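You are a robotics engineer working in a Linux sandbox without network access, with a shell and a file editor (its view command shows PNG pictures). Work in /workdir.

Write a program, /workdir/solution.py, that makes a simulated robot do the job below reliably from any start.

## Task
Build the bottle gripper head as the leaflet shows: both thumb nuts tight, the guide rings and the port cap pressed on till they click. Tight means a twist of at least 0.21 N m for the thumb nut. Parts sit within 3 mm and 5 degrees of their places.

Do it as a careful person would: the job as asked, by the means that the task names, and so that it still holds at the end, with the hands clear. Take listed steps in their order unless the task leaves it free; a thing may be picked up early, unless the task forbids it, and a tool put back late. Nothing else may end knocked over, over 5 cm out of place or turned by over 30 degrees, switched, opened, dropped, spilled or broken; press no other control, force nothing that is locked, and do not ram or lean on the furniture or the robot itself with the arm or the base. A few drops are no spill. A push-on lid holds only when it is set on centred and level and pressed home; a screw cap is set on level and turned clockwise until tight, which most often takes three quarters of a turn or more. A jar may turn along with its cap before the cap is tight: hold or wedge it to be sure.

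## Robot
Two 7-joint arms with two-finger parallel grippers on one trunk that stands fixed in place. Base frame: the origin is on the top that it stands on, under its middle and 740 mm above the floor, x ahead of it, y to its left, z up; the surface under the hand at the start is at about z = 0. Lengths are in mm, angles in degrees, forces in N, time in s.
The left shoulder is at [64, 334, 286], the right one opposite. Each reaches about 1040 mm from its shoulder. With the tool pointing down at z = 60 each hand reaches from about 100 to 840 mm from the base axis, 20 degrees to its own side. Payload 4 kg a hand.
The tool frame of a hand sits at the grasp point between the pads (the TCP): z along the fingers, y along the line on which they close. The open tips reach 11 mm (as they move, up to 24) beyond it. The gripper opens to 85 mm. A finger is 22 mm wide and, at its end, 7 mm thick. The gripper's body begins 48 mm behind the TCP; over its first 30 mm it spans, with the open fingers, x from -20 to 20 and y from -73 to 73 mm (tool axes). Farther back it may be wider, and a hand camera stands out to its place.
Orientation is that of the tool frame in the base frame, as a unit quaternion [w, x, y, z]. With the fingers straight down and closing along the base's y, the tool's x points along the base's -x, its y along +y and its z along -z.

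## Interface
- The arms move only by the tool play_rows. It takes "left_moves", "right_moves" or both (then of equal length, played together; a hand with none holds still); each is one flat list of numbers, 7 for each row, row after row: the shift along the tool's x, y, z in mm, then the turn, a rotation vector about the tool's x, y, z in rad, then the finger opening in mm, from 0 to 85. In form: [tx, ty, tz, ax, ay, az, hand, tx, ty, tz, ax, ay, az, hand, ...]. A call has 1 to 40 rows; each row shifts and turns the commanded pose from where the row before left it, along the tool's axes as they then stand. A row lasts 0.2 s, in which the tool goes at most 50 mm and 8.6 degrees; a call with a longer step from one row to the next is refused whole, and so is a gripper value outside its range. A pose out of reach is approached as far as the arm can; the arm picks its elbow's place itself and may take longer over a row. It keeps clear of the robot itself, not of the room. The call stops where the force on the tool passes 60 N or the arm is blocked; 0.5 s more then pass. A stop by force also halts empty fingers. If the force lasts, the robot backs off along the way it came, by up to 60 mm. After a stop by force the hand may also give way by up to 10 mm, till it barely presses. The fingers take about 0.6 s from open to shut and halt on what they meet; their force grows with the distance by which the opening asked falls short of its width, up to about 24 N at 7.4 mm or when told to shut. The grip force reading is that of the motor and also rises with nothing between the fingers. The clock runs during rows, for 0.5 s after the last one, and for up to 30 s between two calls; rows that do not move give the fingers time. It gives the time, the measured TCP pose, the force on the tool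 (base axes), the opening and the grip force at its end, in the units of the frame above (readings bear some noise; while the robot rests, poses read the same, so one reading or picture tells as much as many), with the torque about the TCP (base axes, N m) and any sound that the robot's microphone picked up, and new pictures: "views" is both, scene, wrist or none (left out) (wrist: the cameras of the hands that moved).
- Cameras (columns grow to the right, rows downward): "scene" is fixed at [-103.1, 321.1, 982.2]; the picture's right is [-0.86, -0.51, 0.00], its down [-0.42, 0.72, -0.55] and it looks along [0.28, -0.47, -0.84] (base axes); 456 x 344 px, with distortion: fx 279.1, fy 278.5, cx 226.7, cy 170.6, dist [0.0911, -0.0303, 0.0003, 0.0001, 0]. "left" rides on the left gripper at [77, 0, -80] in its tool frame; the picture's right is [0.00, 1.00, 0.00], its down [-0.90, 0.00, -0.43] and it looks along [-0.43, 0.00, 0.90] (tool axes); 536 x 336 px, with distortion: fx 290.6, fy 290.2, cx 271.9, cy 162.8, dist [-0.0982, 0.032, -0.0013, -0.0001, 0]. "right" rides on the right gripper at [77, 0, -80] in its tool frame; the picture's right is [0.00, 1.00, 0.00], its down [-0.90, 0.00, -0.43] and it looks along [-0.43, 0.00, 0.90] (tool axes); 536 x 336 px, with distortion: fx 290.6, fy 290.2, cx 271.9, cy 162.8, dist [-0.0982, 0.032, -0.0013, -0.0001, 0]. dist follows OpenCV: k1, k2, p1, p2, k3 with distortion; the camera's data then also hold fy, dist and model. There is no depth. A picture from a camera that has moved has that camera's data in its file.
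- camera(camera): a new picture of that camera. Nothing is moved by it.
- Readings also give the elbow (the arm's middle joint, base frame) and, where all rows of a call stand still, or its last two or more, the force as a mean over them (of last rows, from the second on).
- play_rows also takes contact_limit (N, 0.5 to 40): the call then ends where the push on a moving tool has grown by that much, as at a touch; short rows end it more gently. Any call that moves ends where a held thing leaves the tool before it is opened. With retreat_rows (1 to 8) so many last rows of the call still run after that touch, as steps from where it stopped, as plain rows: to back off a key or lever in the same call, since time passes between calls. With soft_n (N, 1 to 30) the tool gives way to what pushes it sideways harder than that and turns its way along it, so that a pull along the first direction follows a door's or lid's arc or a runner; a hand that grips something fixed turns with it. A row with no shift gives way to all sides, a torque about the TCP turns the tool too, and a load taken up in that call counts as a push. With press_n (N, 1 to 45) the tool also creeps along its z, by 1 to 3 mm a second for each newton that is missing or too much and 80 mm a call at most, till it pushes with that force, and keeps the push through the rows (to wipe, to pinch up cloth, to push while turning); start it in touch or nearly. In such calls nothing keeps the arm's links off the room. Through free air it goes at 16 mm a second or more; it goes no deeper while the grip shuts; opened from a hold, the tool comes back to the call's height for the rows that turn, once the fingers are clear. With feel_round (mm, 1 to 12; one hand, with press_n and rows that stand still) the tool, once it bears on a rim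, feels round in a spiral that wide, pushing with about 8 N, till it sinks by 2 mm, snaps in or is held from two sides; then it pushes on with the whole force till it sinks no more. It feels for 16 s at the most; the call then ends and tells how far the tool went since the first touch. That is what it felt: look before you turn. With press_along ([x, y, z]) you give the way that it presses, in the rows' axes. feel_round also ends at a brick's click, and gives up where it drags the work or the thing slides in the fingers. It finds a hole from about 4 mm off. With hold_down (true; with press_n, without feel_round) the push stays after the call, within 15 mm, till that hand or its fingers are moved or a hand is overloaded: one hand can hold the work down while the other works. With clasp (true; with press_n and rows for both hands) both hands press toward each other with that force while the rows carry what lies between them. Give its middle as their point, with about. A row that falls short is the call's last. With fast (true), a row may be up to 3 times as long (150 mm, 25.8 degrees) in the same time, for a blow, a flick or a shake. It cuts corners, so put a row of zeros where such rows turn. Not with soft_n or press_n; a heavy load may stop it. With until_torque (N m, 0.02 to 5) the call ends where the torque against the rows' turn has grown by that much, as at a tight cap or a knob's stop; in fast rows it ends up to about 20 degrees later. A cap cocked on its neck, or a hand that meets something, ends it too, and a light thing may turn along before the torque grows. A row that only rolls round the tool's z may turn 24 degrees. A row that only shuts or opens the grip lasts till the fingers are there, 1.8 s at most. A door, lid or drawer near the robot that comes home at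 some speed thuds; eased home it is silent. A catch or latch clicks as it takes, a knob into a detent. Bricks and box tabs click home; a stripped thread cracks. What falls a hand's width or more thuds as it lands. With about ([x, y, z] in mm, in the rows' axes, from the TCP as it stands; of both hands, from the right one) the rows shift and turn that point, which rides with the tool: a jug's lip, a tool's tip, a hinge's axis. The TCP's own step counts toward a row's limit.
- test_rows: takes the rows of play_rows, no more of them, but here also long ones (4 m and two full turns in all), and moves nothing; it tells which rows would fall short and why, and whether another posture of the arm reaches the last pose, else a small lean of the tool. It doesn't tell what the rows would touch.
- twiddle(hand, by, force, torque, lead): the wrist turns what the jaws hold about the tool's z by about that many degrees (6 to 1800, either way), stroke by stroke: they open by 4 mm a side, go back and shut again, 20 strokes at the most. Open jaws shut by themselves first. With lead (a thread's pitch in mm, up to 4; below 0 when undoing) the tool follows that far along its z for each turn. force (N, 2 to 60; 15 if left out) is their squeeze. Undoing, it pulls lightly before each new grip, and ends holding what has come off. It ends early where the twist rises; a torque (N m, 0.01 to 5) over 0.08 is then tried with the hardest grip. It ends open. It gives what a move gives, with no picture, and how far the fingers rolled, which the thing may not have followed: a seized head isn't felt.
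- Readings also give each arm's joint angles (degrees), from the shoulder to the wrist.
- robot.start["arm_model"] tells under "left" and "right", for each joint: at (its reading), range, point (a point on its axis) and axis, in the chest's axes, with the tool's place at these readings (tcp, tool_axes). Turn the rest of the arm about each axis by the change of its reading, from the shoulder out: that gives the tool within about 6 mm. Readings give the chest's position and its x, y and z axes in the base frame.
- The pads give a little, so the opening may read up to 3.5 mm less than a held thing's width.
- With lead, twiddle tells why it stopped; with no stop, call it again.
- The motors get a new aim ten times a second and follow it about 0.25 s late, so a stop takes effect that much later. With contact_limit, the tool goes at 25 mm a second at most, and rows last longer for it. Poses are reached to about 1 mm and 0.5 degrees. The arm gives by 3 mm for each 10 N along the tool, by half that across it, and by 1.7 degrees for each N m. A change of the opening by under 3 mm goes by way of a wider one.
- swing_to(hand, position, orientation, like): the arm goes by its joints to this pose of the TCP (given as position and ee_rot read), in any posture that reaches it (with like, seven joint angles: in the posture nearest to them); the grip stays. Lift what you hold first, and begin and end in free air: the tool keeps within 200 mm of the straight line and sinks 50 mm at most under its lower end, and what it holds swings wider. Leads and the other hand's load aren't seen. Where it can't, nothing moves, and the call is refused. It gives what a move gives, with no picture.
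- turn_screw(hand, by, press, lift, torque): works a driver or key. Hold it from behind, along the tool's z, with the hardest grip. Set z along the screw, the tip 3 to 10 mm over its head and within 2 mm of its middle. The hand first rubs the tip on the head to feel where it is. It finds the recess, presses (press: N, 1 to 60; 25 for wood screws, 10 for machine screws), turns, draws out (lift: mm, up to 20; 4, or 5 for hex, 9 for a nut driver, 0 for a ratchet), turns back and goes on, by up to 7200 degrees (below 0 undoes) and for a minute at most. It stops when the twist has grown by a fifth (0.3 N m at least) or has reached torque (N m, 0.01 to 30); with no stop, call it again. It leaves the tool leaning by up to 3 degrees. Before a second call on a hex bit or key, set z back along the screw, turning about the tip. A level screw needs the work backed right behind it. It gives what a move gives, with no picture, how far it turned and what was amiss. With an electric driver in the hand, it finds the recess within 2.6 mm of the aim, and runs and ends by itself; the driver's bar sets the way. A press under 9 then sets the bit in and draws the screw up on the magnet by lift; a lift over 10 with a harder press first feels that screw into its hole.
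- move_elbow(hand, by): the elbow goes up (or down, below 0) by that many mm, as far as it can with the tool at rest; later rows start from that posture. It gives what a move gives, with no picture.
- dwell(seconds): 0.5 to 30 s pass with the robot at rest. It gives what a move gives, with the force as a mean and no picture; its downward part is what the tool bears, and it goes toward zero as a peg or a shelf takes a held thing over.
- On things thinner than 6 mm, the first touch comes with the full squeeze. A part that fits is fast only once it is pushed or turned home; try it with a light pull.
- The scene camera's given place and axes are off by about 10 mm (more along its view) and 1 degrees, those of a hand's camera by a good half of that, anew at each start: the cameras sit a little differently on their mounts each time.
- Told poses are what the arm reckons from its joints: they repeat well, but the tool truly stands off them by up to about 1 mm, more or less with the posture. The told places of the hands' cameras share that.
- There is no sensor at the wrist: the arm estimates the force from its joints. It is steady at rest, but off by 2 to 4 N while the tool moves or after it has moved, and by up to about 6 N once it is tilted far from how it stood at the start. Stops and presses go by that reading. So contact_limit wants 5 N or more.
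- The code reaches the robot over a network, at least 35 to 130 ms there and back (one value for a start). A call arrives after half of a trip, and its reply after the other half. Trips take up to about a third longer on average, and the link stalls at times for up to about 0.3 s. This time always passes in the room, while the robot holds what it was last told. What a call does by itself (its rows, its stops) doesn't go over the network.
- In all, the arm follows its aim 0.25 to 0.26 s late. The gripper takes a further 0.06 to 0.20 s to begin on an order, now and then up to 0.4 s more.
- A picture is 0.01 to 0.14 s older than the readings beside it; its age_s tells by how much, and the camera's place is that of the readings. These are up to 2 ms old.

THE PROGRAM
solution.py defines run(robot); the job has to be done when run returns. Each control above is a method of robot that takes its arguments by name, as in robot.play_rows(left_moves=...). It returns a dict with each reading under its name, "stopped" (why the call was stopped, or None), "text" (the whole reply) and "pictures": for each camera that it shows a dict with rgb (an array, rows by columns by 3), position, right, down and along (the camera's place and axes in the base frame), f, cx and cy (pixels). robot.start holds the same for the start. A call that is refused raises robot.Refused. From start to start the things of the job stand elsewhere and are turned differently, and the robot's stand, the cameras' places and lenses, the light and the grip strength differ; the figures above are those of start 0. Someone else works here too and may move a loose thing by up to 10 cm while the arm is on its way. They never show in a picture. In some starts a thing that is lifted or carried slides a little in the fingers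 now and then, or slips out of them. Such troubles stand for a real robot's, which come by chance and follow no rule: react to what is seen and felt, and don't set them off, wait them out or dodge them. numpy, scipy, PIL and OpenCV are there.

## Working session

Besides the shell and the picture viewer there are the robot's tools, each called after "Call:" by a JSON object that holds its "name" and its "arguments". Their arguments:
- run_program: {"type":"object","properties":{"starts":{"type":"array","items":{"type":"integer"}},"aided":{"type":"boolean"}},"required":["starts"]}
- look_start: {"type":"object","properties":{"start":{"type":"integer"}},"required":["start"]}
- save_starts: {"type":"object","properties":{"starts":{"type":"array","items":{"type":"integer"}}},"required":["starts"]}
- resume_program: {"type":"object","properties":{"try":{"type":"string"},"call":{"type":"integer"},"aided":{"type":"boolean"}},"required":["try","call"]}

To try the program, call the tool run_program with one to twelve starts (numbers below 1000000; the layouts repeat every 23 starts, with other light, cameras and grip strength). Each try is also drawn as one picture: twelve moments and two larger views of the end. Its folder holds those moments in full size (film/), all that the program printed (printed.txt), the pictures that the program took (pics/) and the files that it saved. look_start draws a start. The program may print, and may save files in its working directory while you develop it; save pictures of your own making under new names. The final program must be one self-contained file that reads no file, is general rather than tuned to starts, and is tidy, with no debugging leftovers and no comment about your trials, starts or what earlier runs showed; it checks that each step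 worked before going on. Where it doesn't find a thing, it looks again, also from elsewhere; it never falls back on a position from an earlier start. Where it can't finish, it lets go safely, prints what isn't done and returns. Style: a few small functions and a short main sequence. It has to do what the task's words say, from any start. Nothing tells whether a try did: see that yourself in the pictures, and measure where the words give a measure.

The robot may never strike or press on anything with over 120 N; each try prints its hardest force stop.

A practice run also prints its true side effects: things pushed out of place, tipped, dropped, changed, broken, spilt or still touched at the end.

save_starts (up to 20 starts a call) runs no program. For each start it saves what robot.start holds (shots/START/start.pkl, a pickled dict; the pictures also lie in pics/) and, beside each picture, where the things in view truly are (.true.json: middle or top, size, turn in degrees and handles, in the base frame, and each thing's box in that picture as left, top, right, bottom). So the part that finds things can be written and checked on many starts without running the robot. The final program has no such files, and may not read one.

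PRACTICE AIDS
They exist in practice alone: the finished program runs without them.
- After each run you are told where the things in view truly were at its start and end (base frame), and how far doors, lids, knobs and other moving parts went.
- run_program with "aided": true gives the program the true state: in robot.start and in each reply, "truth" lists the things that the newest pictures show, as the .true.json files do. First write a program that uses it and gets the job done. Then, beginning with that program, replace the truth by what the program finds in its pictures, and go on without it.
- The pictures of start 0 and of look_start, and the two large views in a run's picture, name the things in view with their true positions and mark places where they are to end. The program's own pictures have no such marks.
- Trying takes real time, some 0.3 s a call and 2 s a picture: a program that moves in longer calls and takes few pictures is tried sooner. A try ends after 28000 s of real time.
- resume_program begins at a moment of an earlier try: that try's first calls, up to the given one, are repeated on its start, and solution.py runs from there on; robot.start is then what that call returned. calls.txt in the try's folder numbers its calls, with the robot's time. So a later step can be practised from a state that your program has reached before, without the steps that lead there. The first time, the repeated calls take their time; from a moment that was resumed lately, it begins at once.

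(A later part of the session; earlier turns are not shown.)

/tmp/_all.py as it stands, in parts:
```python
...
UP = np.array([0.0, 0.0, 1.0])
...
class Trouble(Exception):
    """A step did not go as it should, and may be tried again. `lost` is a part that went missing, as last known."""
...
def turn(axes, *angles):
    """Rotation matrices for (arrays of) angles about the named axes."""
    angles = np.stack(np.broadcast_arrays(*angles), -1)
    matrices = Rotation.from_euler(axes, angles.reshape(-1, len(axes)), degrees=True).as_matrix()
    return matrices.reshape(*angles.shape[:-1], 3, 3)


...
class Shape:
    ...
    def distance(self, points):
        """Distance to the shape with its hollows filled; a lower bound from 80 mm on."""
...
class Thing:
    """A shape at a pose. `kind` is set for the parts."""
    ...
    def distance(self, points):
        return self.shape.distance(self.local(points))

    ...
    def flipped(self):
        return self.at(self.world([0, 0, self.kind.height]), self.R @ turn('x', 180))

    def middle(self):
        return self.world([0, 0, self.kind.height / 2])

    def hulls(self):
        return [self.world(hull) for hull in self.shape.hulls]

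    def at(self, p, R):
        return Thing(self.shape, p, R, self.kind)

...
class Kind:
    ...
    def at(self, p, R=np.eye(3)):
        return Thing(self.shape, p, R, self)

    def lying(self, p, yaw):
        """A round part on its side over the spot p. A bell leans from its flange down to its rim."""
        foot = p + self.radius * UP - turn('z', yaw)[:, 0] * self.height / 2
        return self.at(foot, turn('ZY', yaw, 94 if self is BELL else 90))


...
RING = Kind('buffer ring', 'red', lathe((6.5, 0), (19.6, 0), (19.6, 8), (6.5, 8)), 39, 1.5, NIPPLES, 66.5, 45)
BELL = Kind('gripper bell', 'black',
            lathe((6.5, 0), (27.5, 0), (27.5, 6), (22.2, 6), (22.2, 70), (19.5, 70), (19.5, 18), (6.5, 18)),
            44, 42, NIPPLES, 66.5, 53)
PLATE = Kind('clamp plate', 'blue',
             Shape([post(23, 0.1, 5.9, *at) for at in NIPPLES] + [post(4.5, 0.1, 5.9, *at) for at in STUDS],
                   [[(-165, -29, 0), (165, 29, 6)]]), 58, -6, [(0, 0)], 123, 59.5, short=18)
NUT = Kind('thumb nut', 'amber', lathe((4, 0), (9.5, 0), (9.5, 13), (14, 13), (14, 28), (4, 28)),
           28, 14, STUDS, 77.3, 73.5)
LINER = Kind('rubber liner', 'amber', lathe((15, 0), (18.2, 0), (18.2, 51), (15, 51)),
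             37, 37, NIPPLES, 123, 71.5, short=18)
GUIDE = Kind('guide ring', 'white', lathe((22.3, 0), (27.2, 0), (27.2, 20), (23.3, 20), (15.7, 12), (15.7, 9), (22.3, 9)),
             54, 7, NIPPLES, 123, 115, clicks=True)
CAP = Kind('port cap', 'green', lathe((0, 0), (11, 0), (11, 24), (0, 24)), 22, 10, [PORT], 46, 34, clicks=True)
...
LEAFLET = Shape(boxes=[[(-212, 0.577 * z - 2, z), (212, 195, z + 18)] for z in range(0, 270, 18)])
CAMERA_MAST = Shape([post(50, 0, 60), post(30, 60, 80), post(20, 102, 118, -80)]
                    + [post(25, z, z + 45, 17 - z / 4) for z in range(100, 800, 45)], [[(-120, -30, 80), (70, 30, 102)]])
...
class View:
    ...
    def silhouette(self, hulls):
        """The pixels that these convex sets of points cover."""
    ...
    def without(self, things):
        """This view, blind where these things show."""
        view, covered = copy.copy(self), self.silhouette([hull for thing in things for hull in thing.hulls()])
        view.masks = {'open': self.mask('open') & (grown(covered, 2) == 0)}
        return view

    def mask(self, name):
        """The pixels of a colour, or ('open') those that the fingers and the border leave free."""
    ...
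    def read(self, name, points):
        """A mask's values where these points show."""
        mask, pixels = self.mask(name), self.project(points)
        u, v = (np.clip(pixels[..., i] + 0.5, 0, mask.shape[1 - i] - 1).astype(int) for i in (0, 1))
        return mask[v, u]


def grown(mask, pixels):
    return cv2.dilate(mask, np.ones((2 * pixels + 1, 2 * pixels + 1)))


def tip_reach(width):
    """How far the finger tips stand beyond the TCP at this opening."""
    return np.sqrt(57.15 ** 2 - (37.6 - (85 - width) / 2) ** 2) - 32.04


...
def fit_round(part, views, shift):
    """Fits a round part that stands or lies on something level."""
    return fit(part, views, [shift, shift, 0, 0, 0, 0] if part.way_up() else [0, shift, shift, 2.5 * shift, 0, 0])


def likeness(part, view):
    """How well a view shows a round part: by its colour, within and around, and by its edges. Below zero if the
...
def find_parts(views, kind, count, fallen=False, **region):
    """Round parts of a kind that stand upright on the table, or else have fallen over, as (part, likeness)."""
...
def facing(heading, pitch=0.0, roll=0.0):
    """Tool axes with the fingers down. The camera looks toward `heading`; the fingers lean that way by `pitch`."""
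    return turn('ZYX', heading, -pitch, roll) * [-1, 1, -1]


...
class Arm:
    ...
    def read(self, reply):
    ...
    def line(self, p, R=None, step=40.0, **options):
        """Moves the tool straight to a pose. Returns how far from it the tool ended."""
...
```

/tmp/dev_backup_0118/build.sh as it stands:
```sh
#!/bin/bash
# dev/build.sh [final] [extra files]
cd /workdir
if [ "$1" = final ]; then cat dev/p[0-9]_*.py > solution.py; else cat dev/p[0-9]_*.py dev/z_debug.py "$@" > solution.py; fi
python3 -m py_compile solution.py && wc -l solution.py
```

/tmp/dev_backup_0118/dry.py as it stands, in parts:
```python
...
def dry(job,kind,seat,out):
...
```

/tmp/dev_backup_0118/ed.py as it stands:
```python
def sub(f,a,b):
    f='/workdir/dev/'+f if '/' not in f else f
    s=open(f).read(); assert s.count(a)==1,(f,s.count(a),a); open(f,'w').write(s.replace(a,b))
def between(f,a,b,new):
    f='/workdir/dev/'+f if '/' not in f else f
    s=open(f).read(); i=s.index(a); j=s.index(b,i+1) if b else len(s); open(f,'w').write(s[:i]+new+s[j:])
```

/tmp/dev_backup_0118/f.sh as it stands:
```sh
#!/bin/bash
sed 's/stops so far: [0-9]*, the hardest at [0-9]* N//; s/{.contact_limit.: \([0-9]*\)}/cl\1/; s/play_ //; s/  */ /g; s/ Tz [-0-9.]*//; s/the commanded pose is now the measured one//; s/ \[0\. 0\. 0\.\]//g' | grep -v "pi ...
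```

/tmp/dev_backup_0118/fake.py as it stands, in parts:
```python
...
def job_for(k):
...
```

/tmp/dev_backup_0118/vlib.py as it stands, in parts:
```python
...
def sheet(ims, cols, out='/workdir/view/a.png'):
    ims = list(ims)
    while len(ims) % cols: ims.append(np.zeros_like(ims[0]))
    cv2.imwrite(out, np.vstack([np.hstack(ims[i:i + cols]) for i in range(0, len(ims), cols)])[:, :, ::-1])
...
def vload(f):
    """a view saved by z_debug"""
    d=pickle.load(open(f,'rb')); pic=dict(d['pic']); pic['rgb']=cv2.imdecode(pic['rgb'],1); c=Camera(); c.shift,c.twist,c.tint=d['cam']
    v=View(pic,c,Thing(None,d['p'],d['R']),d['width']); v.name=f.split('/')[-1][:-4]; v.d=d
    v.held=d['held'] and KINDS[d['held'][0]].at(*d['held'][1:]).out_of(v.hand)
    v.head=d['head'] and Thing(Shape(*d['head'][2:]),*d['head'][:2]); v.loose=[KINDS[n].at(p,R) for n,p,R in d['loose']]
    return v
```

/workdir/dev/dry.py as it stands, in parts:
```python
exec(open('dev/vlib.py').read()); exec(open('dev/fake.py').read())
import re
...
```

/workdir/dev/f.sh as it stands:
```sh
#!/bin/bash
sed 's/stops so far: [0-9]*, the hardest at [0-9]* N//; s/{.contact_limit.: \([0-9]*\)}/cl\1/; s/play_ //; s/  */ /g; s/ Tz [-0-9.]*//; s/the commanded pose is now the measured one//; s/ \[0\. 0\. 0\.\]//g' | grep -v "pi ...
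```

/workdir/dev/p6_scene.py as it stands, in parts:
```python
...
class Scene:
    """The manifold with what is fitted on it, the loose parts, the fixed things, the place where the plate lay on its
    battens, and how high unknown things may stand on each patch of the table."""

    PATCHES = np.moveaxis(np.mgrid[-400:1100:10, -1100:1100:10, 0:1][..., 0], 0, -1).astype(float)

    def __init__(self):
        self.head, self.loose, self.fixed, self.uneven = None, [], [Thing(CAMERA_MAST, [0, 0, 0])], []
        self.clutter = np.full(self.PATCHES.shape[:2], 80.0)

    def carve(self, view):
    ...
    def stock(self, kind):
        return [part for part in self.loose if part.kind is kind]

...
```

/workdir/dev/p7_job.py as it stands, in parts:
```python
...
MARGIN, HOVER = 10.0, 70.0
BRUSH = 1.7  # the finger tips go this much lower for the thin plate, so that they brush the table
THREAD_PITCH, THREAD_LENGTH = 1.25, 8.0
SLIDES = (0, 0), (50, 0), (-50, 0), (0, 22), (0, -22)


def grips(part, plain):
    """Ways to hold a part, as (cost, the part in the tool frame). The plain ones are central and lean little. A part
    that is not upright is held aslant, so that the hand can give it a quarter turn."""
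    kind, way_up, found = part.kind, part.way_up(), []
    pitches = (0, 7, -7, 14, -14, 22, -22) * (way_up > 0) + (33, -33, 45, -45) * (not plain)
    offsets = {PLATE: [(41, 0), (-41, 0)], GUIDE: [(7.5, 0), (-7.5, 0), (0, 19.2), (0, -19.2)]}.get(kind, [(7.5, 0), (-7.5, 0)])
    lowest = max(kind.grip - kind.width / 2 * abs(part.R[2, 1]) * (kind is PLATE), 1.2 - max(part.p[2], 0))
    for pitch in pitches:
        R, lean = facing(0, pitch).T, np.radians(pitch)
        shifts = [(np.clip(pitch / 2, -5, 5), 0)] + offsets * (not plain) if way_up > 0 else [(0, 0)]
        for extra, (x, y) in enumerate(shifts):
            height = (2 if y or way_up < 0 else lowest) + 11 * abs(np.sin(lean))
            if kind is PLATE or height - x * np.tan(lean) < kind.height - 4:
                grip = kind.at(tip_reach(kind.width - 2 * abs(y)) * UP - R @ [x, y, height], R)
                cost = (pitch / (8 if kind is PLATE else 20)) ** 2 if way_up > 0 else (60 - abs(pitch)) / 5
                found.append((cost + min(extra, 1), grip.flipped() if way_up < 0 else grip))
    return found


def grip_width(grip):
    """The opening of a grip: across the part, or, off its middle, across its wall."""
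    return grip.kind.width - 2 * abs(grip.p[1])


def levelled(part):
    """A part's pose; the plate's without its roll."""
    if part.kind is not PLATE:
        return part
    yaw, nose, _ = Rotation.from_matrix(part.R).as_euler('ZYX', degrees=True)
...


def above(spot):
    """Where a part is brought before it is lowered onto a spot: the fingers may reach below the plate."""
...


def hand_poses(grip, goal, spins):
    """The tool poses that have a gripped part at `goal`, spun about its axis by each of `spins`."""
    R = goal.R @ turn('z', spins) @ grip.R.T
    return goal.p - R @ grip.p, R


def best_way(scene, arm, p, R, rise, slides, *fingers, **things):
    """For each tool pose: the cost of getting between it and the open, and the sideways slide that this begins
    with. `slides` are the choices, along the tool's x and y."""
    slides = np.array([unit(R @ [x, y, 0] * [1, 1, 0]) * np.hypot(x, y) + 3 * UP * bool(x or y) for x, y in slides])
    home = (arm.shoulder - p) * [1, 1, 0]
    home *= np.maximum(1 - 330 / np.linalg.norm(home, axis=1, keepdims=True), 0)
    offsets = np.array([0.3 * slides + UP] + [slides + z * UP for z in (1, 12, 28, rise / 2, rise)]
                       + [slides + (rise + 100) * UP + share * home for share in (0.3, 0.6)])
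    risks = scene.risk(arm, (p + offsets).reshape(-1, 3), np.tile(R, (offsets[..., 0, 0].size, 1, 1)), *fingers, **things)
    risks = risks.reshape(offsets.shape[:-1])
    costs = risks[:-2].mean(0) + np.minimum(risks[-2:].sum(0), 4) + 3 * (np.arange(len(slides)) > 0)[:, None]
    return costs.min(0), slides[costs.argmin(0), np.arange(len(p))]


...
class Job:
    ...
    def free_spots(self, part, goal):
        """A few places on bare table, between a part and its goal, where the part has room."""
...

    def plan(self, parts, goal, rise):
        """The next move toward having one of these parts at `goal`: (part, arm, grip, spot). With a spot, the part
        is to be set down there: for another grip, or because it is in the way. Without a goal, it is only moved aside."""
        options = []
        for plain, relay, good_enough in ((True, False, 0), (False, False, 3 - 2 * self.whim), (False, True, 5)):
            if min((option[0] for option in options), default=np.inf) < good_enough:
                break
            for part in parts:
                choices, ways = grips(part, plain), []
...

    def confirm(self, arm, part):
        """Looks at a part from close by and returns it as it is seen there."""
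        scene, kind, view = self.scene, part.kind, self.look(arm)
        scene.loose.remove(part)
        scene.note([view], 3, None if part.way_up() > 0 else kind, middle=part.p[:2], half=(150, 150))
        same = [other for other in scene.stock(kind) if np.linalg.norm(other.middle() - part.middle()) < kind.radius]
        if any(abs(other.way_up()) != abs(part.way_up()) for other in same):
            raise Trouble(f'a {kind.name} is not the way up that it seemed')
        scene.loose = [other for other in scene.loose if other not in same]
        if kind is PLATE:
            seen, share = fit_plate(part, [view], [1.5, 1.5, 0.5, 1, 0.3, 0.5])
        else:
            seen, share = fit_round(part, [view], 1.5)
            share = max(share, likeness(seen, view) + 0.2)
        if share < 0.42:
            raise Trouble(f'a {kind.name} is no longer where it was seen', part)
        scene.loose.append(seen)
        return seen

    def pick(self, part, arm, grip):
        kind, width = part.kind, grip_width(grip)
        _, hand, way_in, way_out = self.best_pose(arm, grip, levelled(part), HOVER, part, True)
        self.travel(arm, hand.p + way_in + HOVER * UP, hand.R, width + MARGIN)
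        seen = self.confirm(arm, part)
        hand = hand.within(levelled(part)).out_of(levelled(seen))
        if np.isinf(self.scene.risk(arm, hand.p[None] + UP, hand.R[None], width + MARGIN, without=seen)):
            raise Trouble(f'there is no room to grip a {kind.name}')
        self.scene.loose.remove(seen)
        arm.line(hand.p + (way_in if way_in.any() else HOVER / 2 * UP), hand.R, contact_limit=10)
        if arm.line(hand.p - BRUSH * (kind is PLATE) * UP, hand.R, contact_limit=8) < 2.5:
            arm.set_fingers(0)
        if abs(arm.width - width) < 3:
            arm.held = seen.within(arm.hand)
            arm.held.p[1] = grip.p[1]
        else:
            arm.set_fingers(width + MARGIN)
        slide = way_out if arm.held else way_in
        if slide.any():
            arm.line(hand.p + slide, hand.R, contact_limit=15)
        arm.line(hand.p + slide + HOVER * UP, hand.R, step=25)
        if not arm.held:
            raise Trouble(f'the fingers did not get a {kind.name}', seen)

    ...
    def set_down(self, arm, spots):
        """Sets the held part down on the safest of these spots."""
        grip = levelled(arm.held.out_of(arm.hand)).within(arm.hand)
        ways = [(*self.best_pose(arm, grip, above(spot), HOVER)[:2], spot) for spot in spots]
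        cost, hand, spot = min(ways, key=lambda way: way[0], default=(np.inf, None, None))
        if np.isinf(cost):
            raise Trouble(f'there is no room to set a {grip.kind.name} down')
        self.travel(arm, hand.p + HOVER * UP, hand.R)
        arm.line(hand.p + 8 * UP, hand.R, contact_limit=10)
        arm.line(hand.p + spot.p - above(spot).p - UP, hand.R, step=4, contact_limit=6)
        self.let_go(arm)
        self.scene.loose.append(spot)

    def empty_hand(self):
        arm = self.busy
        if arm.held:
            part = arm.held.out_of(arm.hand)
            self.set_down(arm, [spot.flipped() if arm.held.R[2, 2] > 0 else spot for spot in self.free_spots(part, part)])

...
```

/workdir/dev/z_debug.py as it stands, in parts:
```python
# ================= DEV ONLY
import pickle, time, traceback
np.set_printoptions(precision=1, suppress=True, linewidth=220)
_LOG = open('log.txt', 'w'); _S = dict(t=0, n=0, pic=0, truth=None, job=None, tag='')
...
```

```bash
cd /workdir; grep "TIPPED\|TROUBLE\|PICK\|SET_DOWN\|SEARCH\|search ->\|fit in confirm" runs/032_start4/log.txt | dev/f.sh 170 | head -64
```

```text
 61.0 PICK (<buffer ring [329.2 717.5 0. ]>, left, <buffer ring [ 3.8 0. 25.6] [180. -7. 180.]>)
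 99.0 fit in confirm <buffer ring [329.2 717.5 0. ]> moved [-0.3 -0.4 0. ] share 0.72
 120.0 PICK (<gripper bell [390.4 517.4 0. ]>, left, <gripper bell [35.2 0. 57.7] [180. -45. 180.]>)
 129.6 fit in confirm <gripper bell [390.4 517.4 0. ]> moved [-0.1 -0.5 0. ] share 0.58
 136.6 SET_DOWN (left, (<gripper bell [446.1 285.5 27.5] [ -80. 86. -180.]>))
 150.6 MOUNT TIPPED gripper bell 0
 150.6 SEARCH (gripper bell, ([446.1 285.5 27.5], [446.1 285.5 27.5]))
 158.3 search -> True cpu 5.2
 158.3 PICK (<gripper bell [443.5 285.7 26.4] [-84. 86. 176.5]>, left, <gripper bell [35.2 0. 57.7] [180. -45. 180.]>)
 183.4 fit in confirm <gripper bell [443.5 285.7 26.4] [-84. 86. 176.5]> moved [ 0. -0.3 -0.2] [ 0. -0. -0.] share 0.86
 192.5 SET_DOWN (left, (<gripper bell [440. 200. 0.]>))
 203.8 PICK (<gripper bell [440. 200. 0.]>, left, <gripper bell [ 8.8 0. 65.1] [180. -7. 180.]>)
 208.4 fit in confirm <gripper bell [440. 200. 0.]> moved [ 1.2 -1.3 0. ] share 0.21
 208.4 TROUBLE in confirm a gripper bell is no longer where it was seen
 208.4 TROUBLE in pick a gripper bell is no longer where it was seen
 217.9 SEARCH (gripper bell, ([440. 200. 0.], [440. 200. 0.]))
 236.0 search -> False cpu 9.6
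 236.0 SEARCH (gripper bell, ([440. 200. 0.], [446.1 285.5 27.5], [297. 914.7 0. ], [502.5 915.2 0. ]))
 261.0 search -> False cpu 8.9
 261.0 SEARCH (gripper bell, ([150 250 0], [400 250 0], [150 0 0], [400 0 0], [150 500 0], [400 500 0], [-100 250 0], [650 250 0]))
 735.7 search -> False cpu 153.3
 735.7 TROUBLE in find no gripper bell was found within reach
 735.7 PICK (<thumb nut [372.6 84.4 0. ]>, right, <thumb nut [-15.4 0. 39.8] [180. 45. 180.]>)
 756.7 fit in confirm <thumb nut [372.6 84.4 0. ]> moved [-0.3 -0.9 0. ] share 1.00
 763.6 SET_DOWN (right, (<thumb nut [362.4 -13.8 14. ] [100. 90. 0.]>))
 775.2 MOUNT TIPPED thumb nut 0
 775.2 SEARCH (thumb nut, ([362.4 -13.8 14. ], [362.4 -13.8 14. ]))
 782.5 search -> True cpu 6.3
 782.5 PICK (<thumb nut [359.5 -13.8 14. ] [101.3 90. 0. ]>, right, <thumb nut [-15.4 0. 39.8] [180. 45. 180.]>)
 804.6 fit in confirm <thumb nut [359.5 -13.8 14. ] [101.3 90. 0. ]> moved [0. 0.3 0.8] [ 1.1 -0. -0. ] share 0.60
 813.9 SET_DOWN (right, (<thumb nut [440. 200. 0.]>))
 824.7 PICK (<thumb nut [440. 200. 0.]>, right, <thumb nut [-5.3 0. 39.2] [180. 7. 180.]>)
 829.5 fit in confirm <thumb nut [440. 200. 0.]> moved [ 1.5 -1.5 0. ] share 0.13
 829.5 TROUBLE in confirm a thumb nut is no longer where it was seen
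 829.5 TROUBLE in pick a thumb nut is no longer where it was seen
 839.0 SEARCH (thumb nut, ([440. 200. 0.], [440. 200. 0.]))
 853.4 search -> False cpu 6.7
 853.4 SEARCH (thumb nut, ([440. 200. 0.], [362.4 -13.8 14. ]))
 866.0 search -> False cpu 5.4
 866.0 SEARCH (thumb nut, ([150 250 0], [400 250 0], [150 0 0], [400 0 0], [150 500 0], [400 500 0], [-100 250 0], [650 250 0]))
 955.8 TROUBLE in route the right arm has no free way
1244.4 search -> False cpu 48.0
1244.4 TROUBLE in find no thumb nut was found within reach
1244.4 PICK (<thumb nut [137.1 209.5 0. ]>, left, <thumb nut [15.4 0. 39.8] [180. -45. 180.]>)
1260.8 fit in confirm <thumb nut [137.1 209.5 0. ]> moved [-1.7 1. 0. ] share 0.77
1267.9 SET_DOWN (left, (<thumb nut [162.4 386.2 14. ] [100. 90. 0.]>))
1279.8 PICK (<thumb nut [162.4 386.2 14. ] [100. 90. 0.]>, left, <thumb nut [-15.4 0. 39.8] [180. 45. 180.]>)
1293.2 fit in confirm <thumb nut [162.4 386.2 14. ] [100. 90. 0.]> moved [-0. 0.9 -0. ] [-1.5 0. 0. ] share 0.68
1301.0 SET_DOWN (left, (<thumb nut [157.6 293.8 14. ] [-80. 90. 0.]>))
1315.0 PICK (<thumb nut [157.6 293.8 14. ] [-80. 90. 0.]>, left, <thumb nut [-15.4 0. 39.8] [180. 45. 180.]>)
1322.3 fit in confirm <thumb nut [157.6 293.8 14. ] [-80. 90. 0.]> moved [0. 1.5 0.6] [-2.4 -0. 0. ] share 0.60
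1329.9 SET_DOWN (left, (<thumb nut [157.6 173.8 14. ] [-80. 90. 0.]>))
1339.2 PICK (<rubber liner [433.4 -13.5 0. ]>, left, <rubber liner [31.7 0. 55.1] [180. -45. 180.]>)
1348.2 fit in confirm <rubber liner [433.4 -13.5 0. ]> moved [ 0.4 -0.4 0. ] share 0.76
1355.2 SET_DOWN (left, (<rubber liner [505.1 -75.6 18.2] [-170. 90. 0.]>))
1368.3 MOUNT TIPPED rubber liner 0
1368.3 SEARCH (rubber liner, ([505.1 -75.6 18.2], [505.1 -75.6 18.2]))
1378.8 search -> True cpu 1.9
1378.8 PICK (<rubber liner [455.2 -84.2 18.2] [ 9.6 90. 0. ]>, right, <rubber liner [-31.7 0. 55.1] [180. 45. 180.]>)
1404.4 fit in confirm <rubber liner [455.2 -84.2 18.2] [ 9.6 90. 0. ]> moved [0. 0.1 0.9] [-0.1 0. 0. ] share 0.66
1404.4 TROUBLE in pick there is no room to grip a rubber liner
1416.5 PICK (<rubber liner [456. -83.9 18.2] [ 9.7 90. 0. ]>, right, <rubber liner [-31.7 0. 55.1] [180. 45. 180.]>)
1430.0 fit in confirm <rubber liner [456. -83.9 18.2] [ 9.7 90. 0. ]> moved [ 0. -0. 0.1] [-0. 0. 0.] share 0.66
1430.0 TROUBLE in pick there is no room to grip a rubber liner
```

```bash
cd /workdir; grep "picture" runs/032_start4/log.txt | awk '($1>180 && $1<240) || ($1>828 && $1<855) {printf "%s:%s:%s ", $1,$3,$5}'; echo; grep -A7 "SET_DOWN (left, (<gripper bell .440" runs/032_start4/log.txt | dev/f.sh; grep -B5 "did not get a rubber" runs/032_start14/log.txt | grep "contact_limit': 8" | cut -c1-330
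cat > /tmp/t12.py <<'EOF'
exec(open('dev/vlib.py').read())
ims=[]
for n in sys.argv[2:]:
    v=vload(f'runs/{sys.argv[1]}/v{int(n):03d}.pkl'); im=v.rgb.copy(); cv2.putText(im,v.name,(2,12),0,.45,(255,0,0)); ims.append(im)
sheet(ims,3)
EOF
python3 /tmp/t12.py 032_start4 $(grep "picture" runs/032_start4/log.txt | awk '($1>208 && $1<235) {print substr($3,2)}' | sed -n '1p;5,9p')
```

```text
183.4:v023:pick 208.4:v024:pick 208.4:v025:shows 214.3:v026:shows 217.9:v027:shows 222.5:v028:search 224.9:v029:search 234.0:v030:search 236.0:v031:search 829.5:v096:pick 829.5:v097:shows 833.8:v098:shows 839.0:v099:shows 841.0:v100:search 843.9:v101:search 851.2:v102:search 853.4:v103:search 
 192.5 SET_DOWN (left, (<gripper bell [440. 200. 0.]>))
 196.7 #80 l 17 [443.4 184.9 134.9] [100.5 45.1 0.2] w 44.6 F [-1.9 1. 0.4] j3 17 f25 
 200.1 #81 l 2 cl10 [443.9 184. 77.8] [100. 45.1 0.2] w 44.6 F [-2.3 -0.7 0.4] j3 16 f24 STOP 
 201.2 #82 l 4 cl6 [443.3 184.2 78.1] [100.5 44.7 -0.6] w 44.6 F [-1.8 -1.5 0.1] j3 16 f26 STOP 
 202.6 #83 l 3 [443.4 184.2 78.1] [100.5 44.7 -0.6] w 55.1 F [-1.5 -1.7 0.7] j3 16 f0 
 203.8 #84 l 3 [443.5 183.7 148.7] [100.6 44.5 -0.7] w 54.7 F [-3.2 1.2 -1.2] j3 16 f0 
 203.8 plan -> (<gripper bell [440. 200. 0.]>, left, <gripper bell [ 8.8 0. 65.1] [180. -7. 180.]>, None) cpu 0.6
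 203.8 PICK (<gripper bell [440. 200. 0.]>, left, <gripper bell [ 8.8 0. 65.1] [180. -7. 180.]>)
 591.9    #248 r play_ 2 {'contact_limit': 8} [ 135.3 -248.6   37.4] [120.5 -41.4  27. ] w 46.8 F [-2.1  0.8  1.2] Tz 0.22 j3 -2 f0 STOP 
 634.1    #266 r play_ 2 {'contact_limit': 8} [ 134.2 -245.1   36.7] [120.  -41.6  26.9] w 46.8 F [-0.5  0.4  2.9] Tz 0.18 j3 11 f0 STOP 
 678.4    #284 r play_ 2 {'contact_limit': 8} [ 134.7 -249.    36.9] [120.2 -41.7  27.1] w 46.8 F [-0.7  0.3  0.3] Tz 0.06 j3 8 f0 STOP 
 723.5    #302 r play_ 2 {'contact_limit': 8} [ 134.5 -244.3   36.7] [-59.9  41.4 -26.7] w 46.8 F [-0.4  0.7  0.6] Tz -0.01 j3 0 f0 STOP 
 770.3    #320 r play_ 2 {'contact_limit': 8} [ 134.5 -246.7   37. ] [120.1 -41.6  27.1] w 46.8 F [-1.1 -0.6  0.7] Tz 0.05 j3 36 f0 STOP 
```

View /workdir/view/a.png

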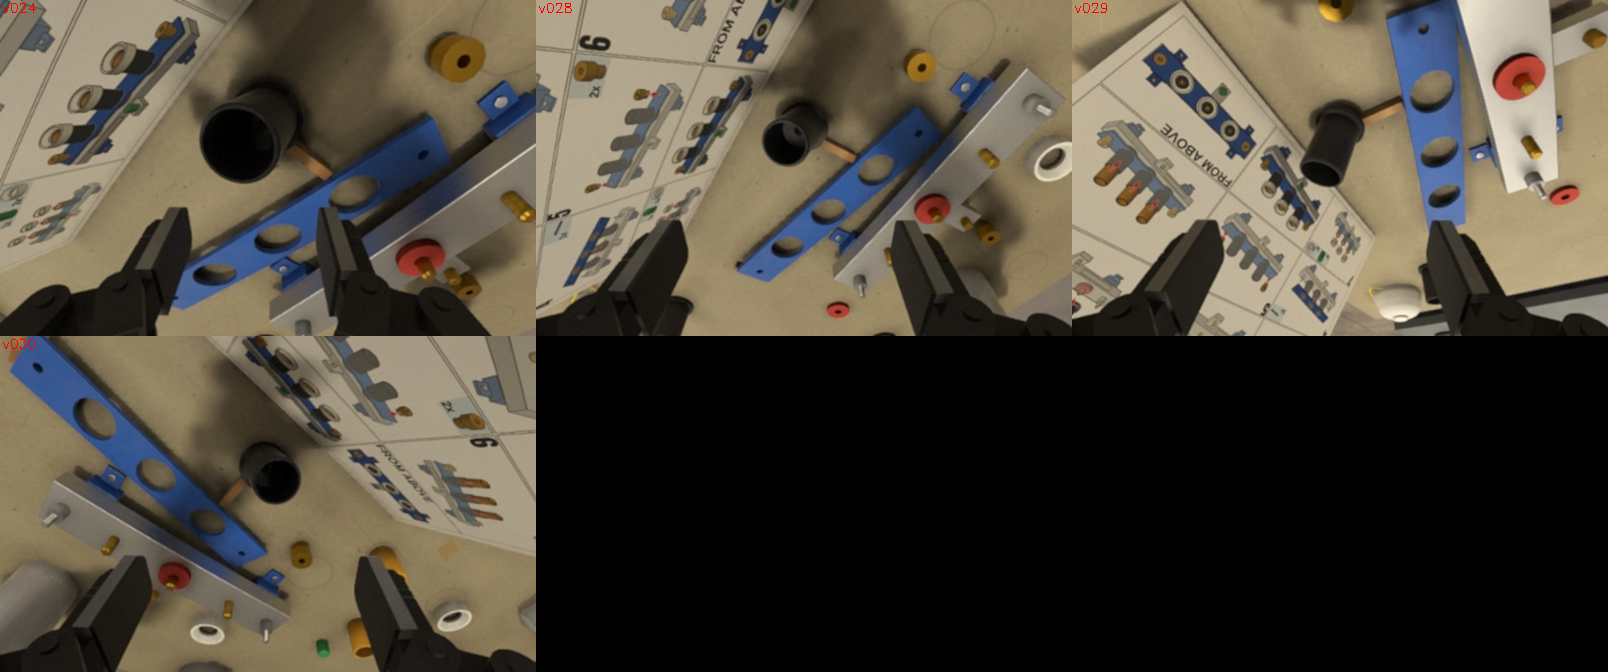

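```bash
cd /workdir; cat > /tmp/t13.py <<'EOF'
exec(open('dev/vlib.py').read()); exec(open('dev/fake.py').read())
ims=[]
for n in (24,28,29,30):
    v=vload(f'runs/032_start4/v{n:03d}.pkl'); fixed=[Thing(CAMERA_MAST,[0,0,0]),Thing(LEAFLET,*v.d['fixed'][0])]+[BELL.at(*x) for x in v.d['fixed'][1:]]
    vv=v.without(fixed+[v.head]); c=np.array([455,195,0.])
    part,s=fit_round(BELL.at(c),[vv],3)
    cov=vv.silhouette(part.hulls()); band=(grown(cov,5)>grown(cov,1))&vv.mask('open')
    print(n,part.p,round(s,2),'like %.2f'%likeness(part,vv),'band col %.2f table %.2f'%(vv.mask('black')[band].mean(),vv.mask('table')[band].mean()),[(h[0].p[:2].round(),round(h[1],2)) for h in find_parts([vv],BELL,4,middle=c[:2],half=(300,300))])
    im=v.rgb.copy(); im[vv.mask('black')]=(255,0,255); im[~vv.mask('open')]//=2; ims.append(im)
sheet(ims,2)
EOF
python3 /tmp/t13.py
```

```text
24 [453.67 200.05   0.  ] 0.24 like 0.17 band col 0.39 table 0.64 [(array([453., 178.]), np.float64(0.15)), (array([453., 178.]), np.float64(0.14)), (array([452., 203.]), np.float64(0.21)), (array([336., 160.]), np.float64(0.18))]
28 [453.22 200.3    0.  ] 0.39 like 0.33 band col 0.27 table 0.74 [(array([446., 174.]), np.float64(0.21)), (array([453., 201.]), np.float64(0.33)), (array([448., 132.]), np.float64(0.02)), (array([327., 145.]), np.float64(0.16))]
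29 [450.25 196.92   0.  ] 0.22 like 0.15 band col 0.37 table 0.64 [(array([436., 191.]), np.float64(0.25))]
30 [452.53 195.13   0.  ] 0.35 like 0.26 band col 0.40 table 0.71 [(array([452., 195.]), np.float64(0.26)), (array([452., 195.]), np.float64(0.25)), (array([452., 195.]), np.float64(0.27)), (array([372., 214.]), np.float64(0.12))]
```

View /workdir/view/a.png

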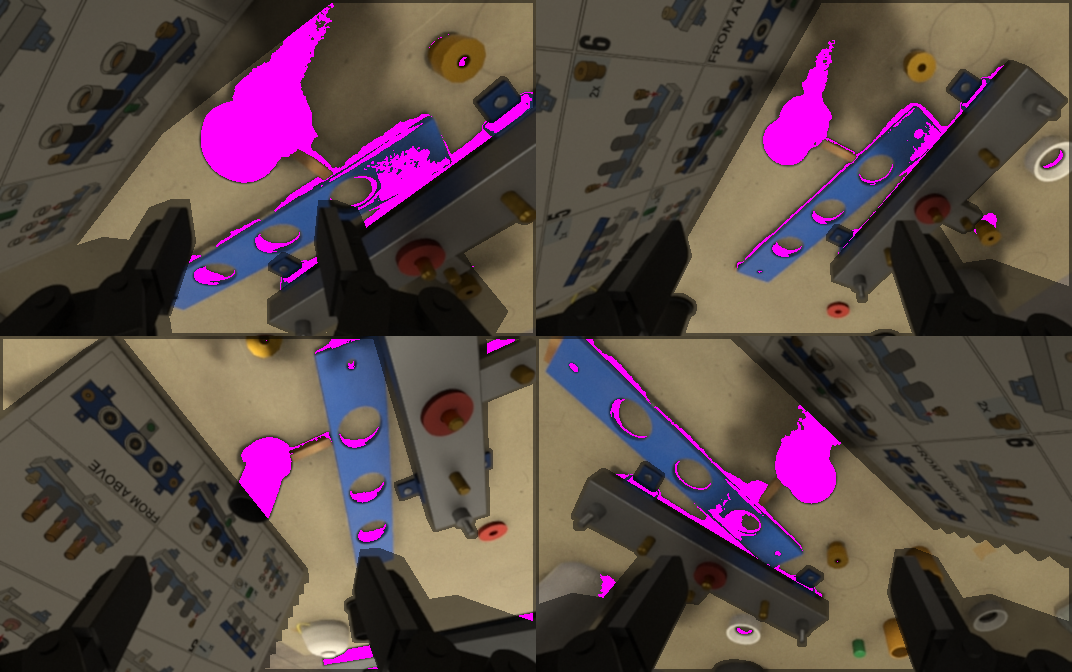

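```bash
cd /workdir; cat > /tmp/e5.py <<'EOF'
exec(open('/workdir/dev/ed.py').read())
between('p7_job.py', "SLIDES = ", "def grip_width(", '''SLIDES = (0, 0), (50, 0), (-50, 0), (0, 22), (0, -22)
STEEP, ASLANT = (0, 7, -7, 14, -14, 22, -22), (33, -33, 45, -45)
PITCHES = {1: (STEEP, ASLANT), 0: (ASLANT, (70, -70)), -1: (ASLANT, (0,))}  # by way up: the plain ones, the others


def grips(part, plain):
    """Ways to hold a part, as (cost, the part in the tool frame). The plain ones are central. They lean little if
    the part is upright; if not, they hold it aslant, so that the hand can give it a quarter turn."""
    kind, way_up, found = part.kind, part.way_up(), []
    offsets = {PLATE: [(41, 0), (-41, 0)], GUIDE: [(7.5, 0), (-7.5, 0), (0, 19.2), (0, -19.2)]}.get(kind, [(7.5, 0), (-7.5, 0)])
    upright = max(kind.grip - kind.width / 2 * abs(part.R[2, 1]), 1.2 - max(part.p[2], 0))
    lowest = {1: upright, 0: max(kind.grip - 5, 2), -1: 2}[way_up]
    for pitch in PITCHES[way_up][0] + PITCHES[way_up][1] * (not plain):
        R, lean = facing(0, pitch).T, np.radians(pitch)
        for extra, (x, y) in enumerate([(np.clip(pitch / 2, -5, 5), 0)] + offsets * (way_up > 0 and not plain)):
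            height = (2 if y else lowest) + 11 * abs(np.sin(lean))
            if kind is PLATE or height - x * np.tan(lean) < kind.height - 4:
                grip = kind.at(tip_reach(kind.width - 2 * abs(y)) * UP - R @ [x, y, height], R)
                cost = (pitch / (8 if kind is PLATE else 20)) ** 2 if way_up > 0 else 3 + abs(abs(pitch) - 45) / 10
                found.append((cost + min(extra, 1), grip.flipped() if way_up < 0 else grip))
    return found


''')
sub('p7_job.py', "def hand_poses(", '''def posed(spots, way_up):
    """Upright spots, with the part turned this way up."""
    if way_up == 0:
        return [spot.kind.lying(spot.p, yaw) for spot in spots[:2] for yaw in (0, 90, 180, 270)]
    return [spot if way_up > 0 else spot.flipped() for spot in spots]


def hand_poses(''')
sub('p7_job.py', "np.array([0.3 * slides + UP] + [slides", "np.array([share * slides + UP for share in (0, 0.3)] + [slides")
between('p7_job.py', "    def plan(", "    def confirm(", '''    def relays(self, part, goal, rise):
        """Spots on the table where a part is upright, nearer to upright or at least has room, each with the cost of
        going on from there."""
        places, again = self.free_spots(part, goal or part), grips(part.kind.at([0, 0, 0]), False)
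        onward = self.costs(again, goal, rise) if goal else 0
        for way_up in range(part.way_up(), min(part.way_up() + 2, 2)):
            for spot in posed(places, way_up):
                taking = self.costs(again if way_up > 0 else grips(spot, True), spot, HOVER, part)
                yield spot, 2 + np.min(taking + (onward if way_up > 0 else 6 - 6 * way_up))

    def options(self, part, goal, rise, plain, relay):
        """Moves for one part, as (cost, part, arm, grip, spot)."""
        choices, ways = grips(part, plain), []
        taking = self.costs(choices, levelled(part), HOVER, part, not plain)
        possible = np.isfinite(taking).any(0)
        choices, taking = list(itertools.compress(choices, possible)), taking[:, possible]
        if choices and relay:
            ways = [(taking + self.costs(choices, above(spot), HOVER, part) + onward, spot)
                    for spot, onward in self.relays(part, goal, rise)]
        elif choices and goal and part.R[2, 2] > np.cos(np.radians(6)):
            ways = [(taking + self.costs(choices, goal, rise), None)]
        for costs, spot in ways:
            arm, choice = np.unravel_index(costs.argmin(), costs.shape)
            yield costs.min(), part, self.arms[arm], choices[choice][1], spot

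    def plan(self, parts, goal, rise):
        """The next move toward having one of these parts at `goal`: (part, arm, grip, spot). With a spot, the part
        is to be set down there: for another grip, or because it is in the way. Without a goal, it is only moved aside."""
        best = (np.inf,)
        for plain, relay, good_enough in ((True, False, 3 - 2 * self.whim), (False, False, 5), (False, True, np.inf)):
            options = [option for part in parts for option in self.options(part, goal, rise, plain, relay)]
            best = min([best, *options], key=lambda option: option[0])
            if best[0] < good_enough:
                return best[1:]
        in_the_way = [other for other in self.scene.loose
                      if goal and other not in parts and other.distance(np.array([part.middle() for part in parts])).min() < 60]
        if in_the_way:
            return self.plan(in_the_way, None, 0)
        raise Trouble(f'a {parts[0].kind.name} cannot be gripped where it is', parts[0])

''')
sub('p7_job.py', """        arm.line(hand.p + (way_in if way_in.any() else HOVER / 2 * UP), hand.R, contact_limit=10)
        if arm.line(hand.p - BRUSH * (kind is PLATE) * UP, hand.R, contact_limit=8) < 2.5:
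""", """        limit = 8 + 4 * min(self.whim, 2)
        arm.line(hand.p + (way_in if way_in.any() else HOVER / 2 * UP), hand.R, contact_limit=limit + 2)
        if arm.line(hand.p - BRUSH * (kind is PLATE) * UP, hand.R, contact_limit=limit) < 2.5:
""")
sub('p7_job.py', """        arm.line(hand.p + spot.p - above(spot).p - UP, hand.R, step=4, contact_limit=6)
""", """        if arm.line(hand.p + spot.p - above(spot).p - UP, hand.R, step=4, contact_limit=6) > 11:
            arm.line(hand.p + HOVER * UP, hand.R, step=25)
            self.scene.uneven.append(spot)
            raise Trouble(f'something is in the way of setting a {grip.kind.name} down')
""")
sub('p7_job.py', "[spot.flipped() if arm.held.R[2, 2] > 0 else spot for spot in self.free_spots(part, part)]", "posed(self.free_spots(part, part), -arm.held.way_up())")
sub('p6_scene.py', '''the place where the plate lay on its
    battens, and how''', '''the places where battens may lie,
    and how''')
sub('z_debug.py', "import pickle, time, traceback\n", "import pickle, time, traceback, warnings\nwarnings.filterwarnings('ignore')\n")
EOF
python3 /tmp/e5.py; dev/build.sh
cat > /tmp/t14.py <<'EOF'
import warnings; warnings.filterwarnings('ignore')
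sys_argv=__import__('sys').argv; ks=list(map(int,sys_argv[1:])); del sys_argv[1:]
exec(open('dev/dry.py').read())
for k in ks:
    job=job_for(k); sc=job.scene; rng=np.random.default_rng(k); out=[]
    for kind,up in ((BELL,0),(NUT,0),(NUT,-1),(LINER,0),(GUIDE,0),(GUIDE,-1),(CAP,-1),(RING,0)):
        t=time.time(); keep=list(sc.loose); part=sc.stock(kind)[0]; others=[o for o in sc.stock(kind) if o is not part]
        sc.loose=[o for o in sc.loose if o.kind is not kind]; nf=len(sc.fixed); sc.fixed+=others
        sc.loose.append(kind.lying(part.p,rng.uniform(0,360)) if up==0 else part.flipped())
        s=dry(job,kind,kind.seats[0],out); sc.loose=keep; del sc.fixed[nf:]
        print(k,up,s,'%.0fs'%(time.time()-t),out,flush=True); out.clear()
EOF
export OMP_NUM_THREADS=1 OPENBLAS_NUM_THREADS=1; (timeout 550 python3 /tmp/t14.py 4 10 > /tmp/r1.txt 2>&1 &  sleep 1; timeout 550 python3 /tmp/t14.py 14 9 > /tmp/r2.txt 2>&1; wait); cat /tmp/r1.txt /tmp/r2.txt
```

```text
1406 solution.py
4 0 gri:l45(4,1):l7(0,0) 24s []
4 0 thu:r-70(3,1):l-45(0,4):l7(0,0) 53s []
4 -1 thu:l45(1,0):l45(0,0):l45(0,0):l45(0,0) 57s []
4 0 rub:r-45(1,3):r(0,0) 19s []
4 0 gui:l45(3,0):l7(0,0) 25s []
4 -1 gui:l-45(2,1):r45(4,0):l(0,0) 37s []
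4 -1 por:l-45(4,0):r-45(1,4):r(0,0) 39s []
Traceback (most recent call last):
  File "/tmp/t14.py", line 10, in <module>
    s=dry(job,kind,kind.seats[0],out); sc.loose=keep; del sc.fixed[nf:]
  File "<string>", line 17, in dry
  File "/tmp/_all.py", line 1054, in plan
    options = [option for part in parts for option in self.options(part, goal, rise, plain, relay)]
                                                      ~~~~~~~~~~~~^^^^^^^^^^^^^^^^^^^^^^^^^^^^^^^^
  File "/tmp/_all.py", line 1042, in options
    for spot, onward in self.relays(part, goal, rise)]
                        ~~~~~~~~~~~^^^^^^^^^^^^^^^^^^
  File "/tmp/_all.py", line 1032, in relays
    yield spot, 2 + np.min(taking + (onward if way_up > 0 else 6 - 6 * way_up))
                    ~~~~~~^^^^^^^^^^^^^^^^^^^^^^^^^^^^^^^^^^^^^^^^^^^^^^^^^^^^^
ValueError: zero-size array to reduction operation minimum which has no identity
14 0 gri:l45(4,0):l7(0,0) 17s []
14 0 thu:l33(2,0):l(0,0) 28s []
14 -1 thu:r45(1,3):r-45(1,2):r(0,0) 45s []
14 0 rub:a rubber liner cannot be gripped where it is 4s []
14 0 gui:r-45(0,2):r(0,0) 36s []
14 -1 gui:r45(0,2):r45(2,1):r7(0,0) 48s []
14 -1 por:r45(0,0):r45(0,1):r45(1,0):r45(0,0) 60s []
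Traceback (most recent call last):
  File "/tmp/t14.py", line 10, in <module>
    s=dry(job,kind,kind.seats[0],out); sc.loose=keep; del sc.fixed[nf:]
  File "<string>", line 17, in dry
  File "/tmp/_all.py", line 1054, in plan
    options = [option for part in parts for option in self.options(part, goal, rise, plain, relay)]
                                                      ~~~~~~~~~~~~^^^^^^^^^^^^^^^^^^^^^^^^^^^^^^^^
  File "/tmp/_all.py", line 1042, in options
    for spot, onward in self.relays(part, goal, rise)]
                        ~~~~~~~~~~~^^^^^^^^^^^^^^^^^^
  File "/tmp/_all.py", line 1032, in relays
    yield spot, 2 + np.min(taking + (onward if way_up > 0 else 6 - 6 * way_up))
                    ~~~~~~^^^^^^^^^^^^^^^^^^^^^^^^^^^^^^^^^^^^^^^^^^^^^^^^^^^^^
ValueError: zero-size array to reduction operation minimum which has no identity
```

```bash
cd /workdir; cat > /tmp/e6.py <<'EOF'
exec(open('/workdir/dev/ed.py').read())
sub('p7_job.py', "else 6 - 6 * way_up))", "else 20 - 20 * way_up))")
sub('p7_job.py', "< kind.height - 4:", "< kind.height - (4 if way_up else 3):")
EOF
python3 /tmp/e6.py; dev/build.sh; sed -i 's/((BELL,0),(NUT,0),(NUT,-1),(LINER,0),(GUIDE,0),(GUIDE,-1),(CAP,-1),(RING,0))/((NUT,-1),(CAP,-1),(RING,0))/' /tmp/t14.py
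export OMP_NUM_THREADS=1 OPENBLAS_NUM_THREADS=1; (timeout 550 python3 /tmp/t14.py 4 10 > /tmp/r1.txt 2>&1; timeout 250 python3 dev/dry.py 8 9 >> /tmp/r1.txt 2>&1 ) &  sleep 1; timeout 300 python3 /tmp/t14.py 14 > /tmp/r2.txt 2>&1; timeout 250 python3 dev/dry.py 0 2 12 22 13 >> /tmp/r2.txt 2>&1; wait; cat /tmp/r1.txt /tmp/r2.txt
```

```text
1406 solution.py
4 -1 thu:l45(1,0):l45(0,0):l45(0,0):l45(0,0) 57s []
4 -1 por:l-45(4,0):r-45(1,4):r(0,0) 37s []
4 0 buf:l45(2,0):r-14(0,1) 24s []
10 -1 thu:r45(1,3):r45(4,1):r(0,0) 49s []
10 -1 por:r-45(7,2):r45(6,0):r7(0,0) 56s []
10 0 buf:l-45(1,3):l-7(0,1) 17s []
8 59s buf:r(0,0):r7(1,1) gri:l22xo(2,0) cla:r(0,1) rub:l-33(0,0)
9 123s cla:l(0,2) gui:rw(2,0):r(0,0) por:r22x(1,1)
14 -1 thu:r45(1,3):r-45(1,2):r(0,0) 47s []
14 -1 por:l-45(1,5):r-45(1,4):l(0,0) 41s []
14 0 buf:l-45(1,1):l-7(0,1) 19s []
0 65s gri:l33(1,1) cla:l(0,0):l(0,1) thu:r33(1,0) por:l14x(1,1)
2 142s cla:lxo(2,0) rub:l7(2,0):l-14(0,0) por:r(0,0):l(0,1)
```

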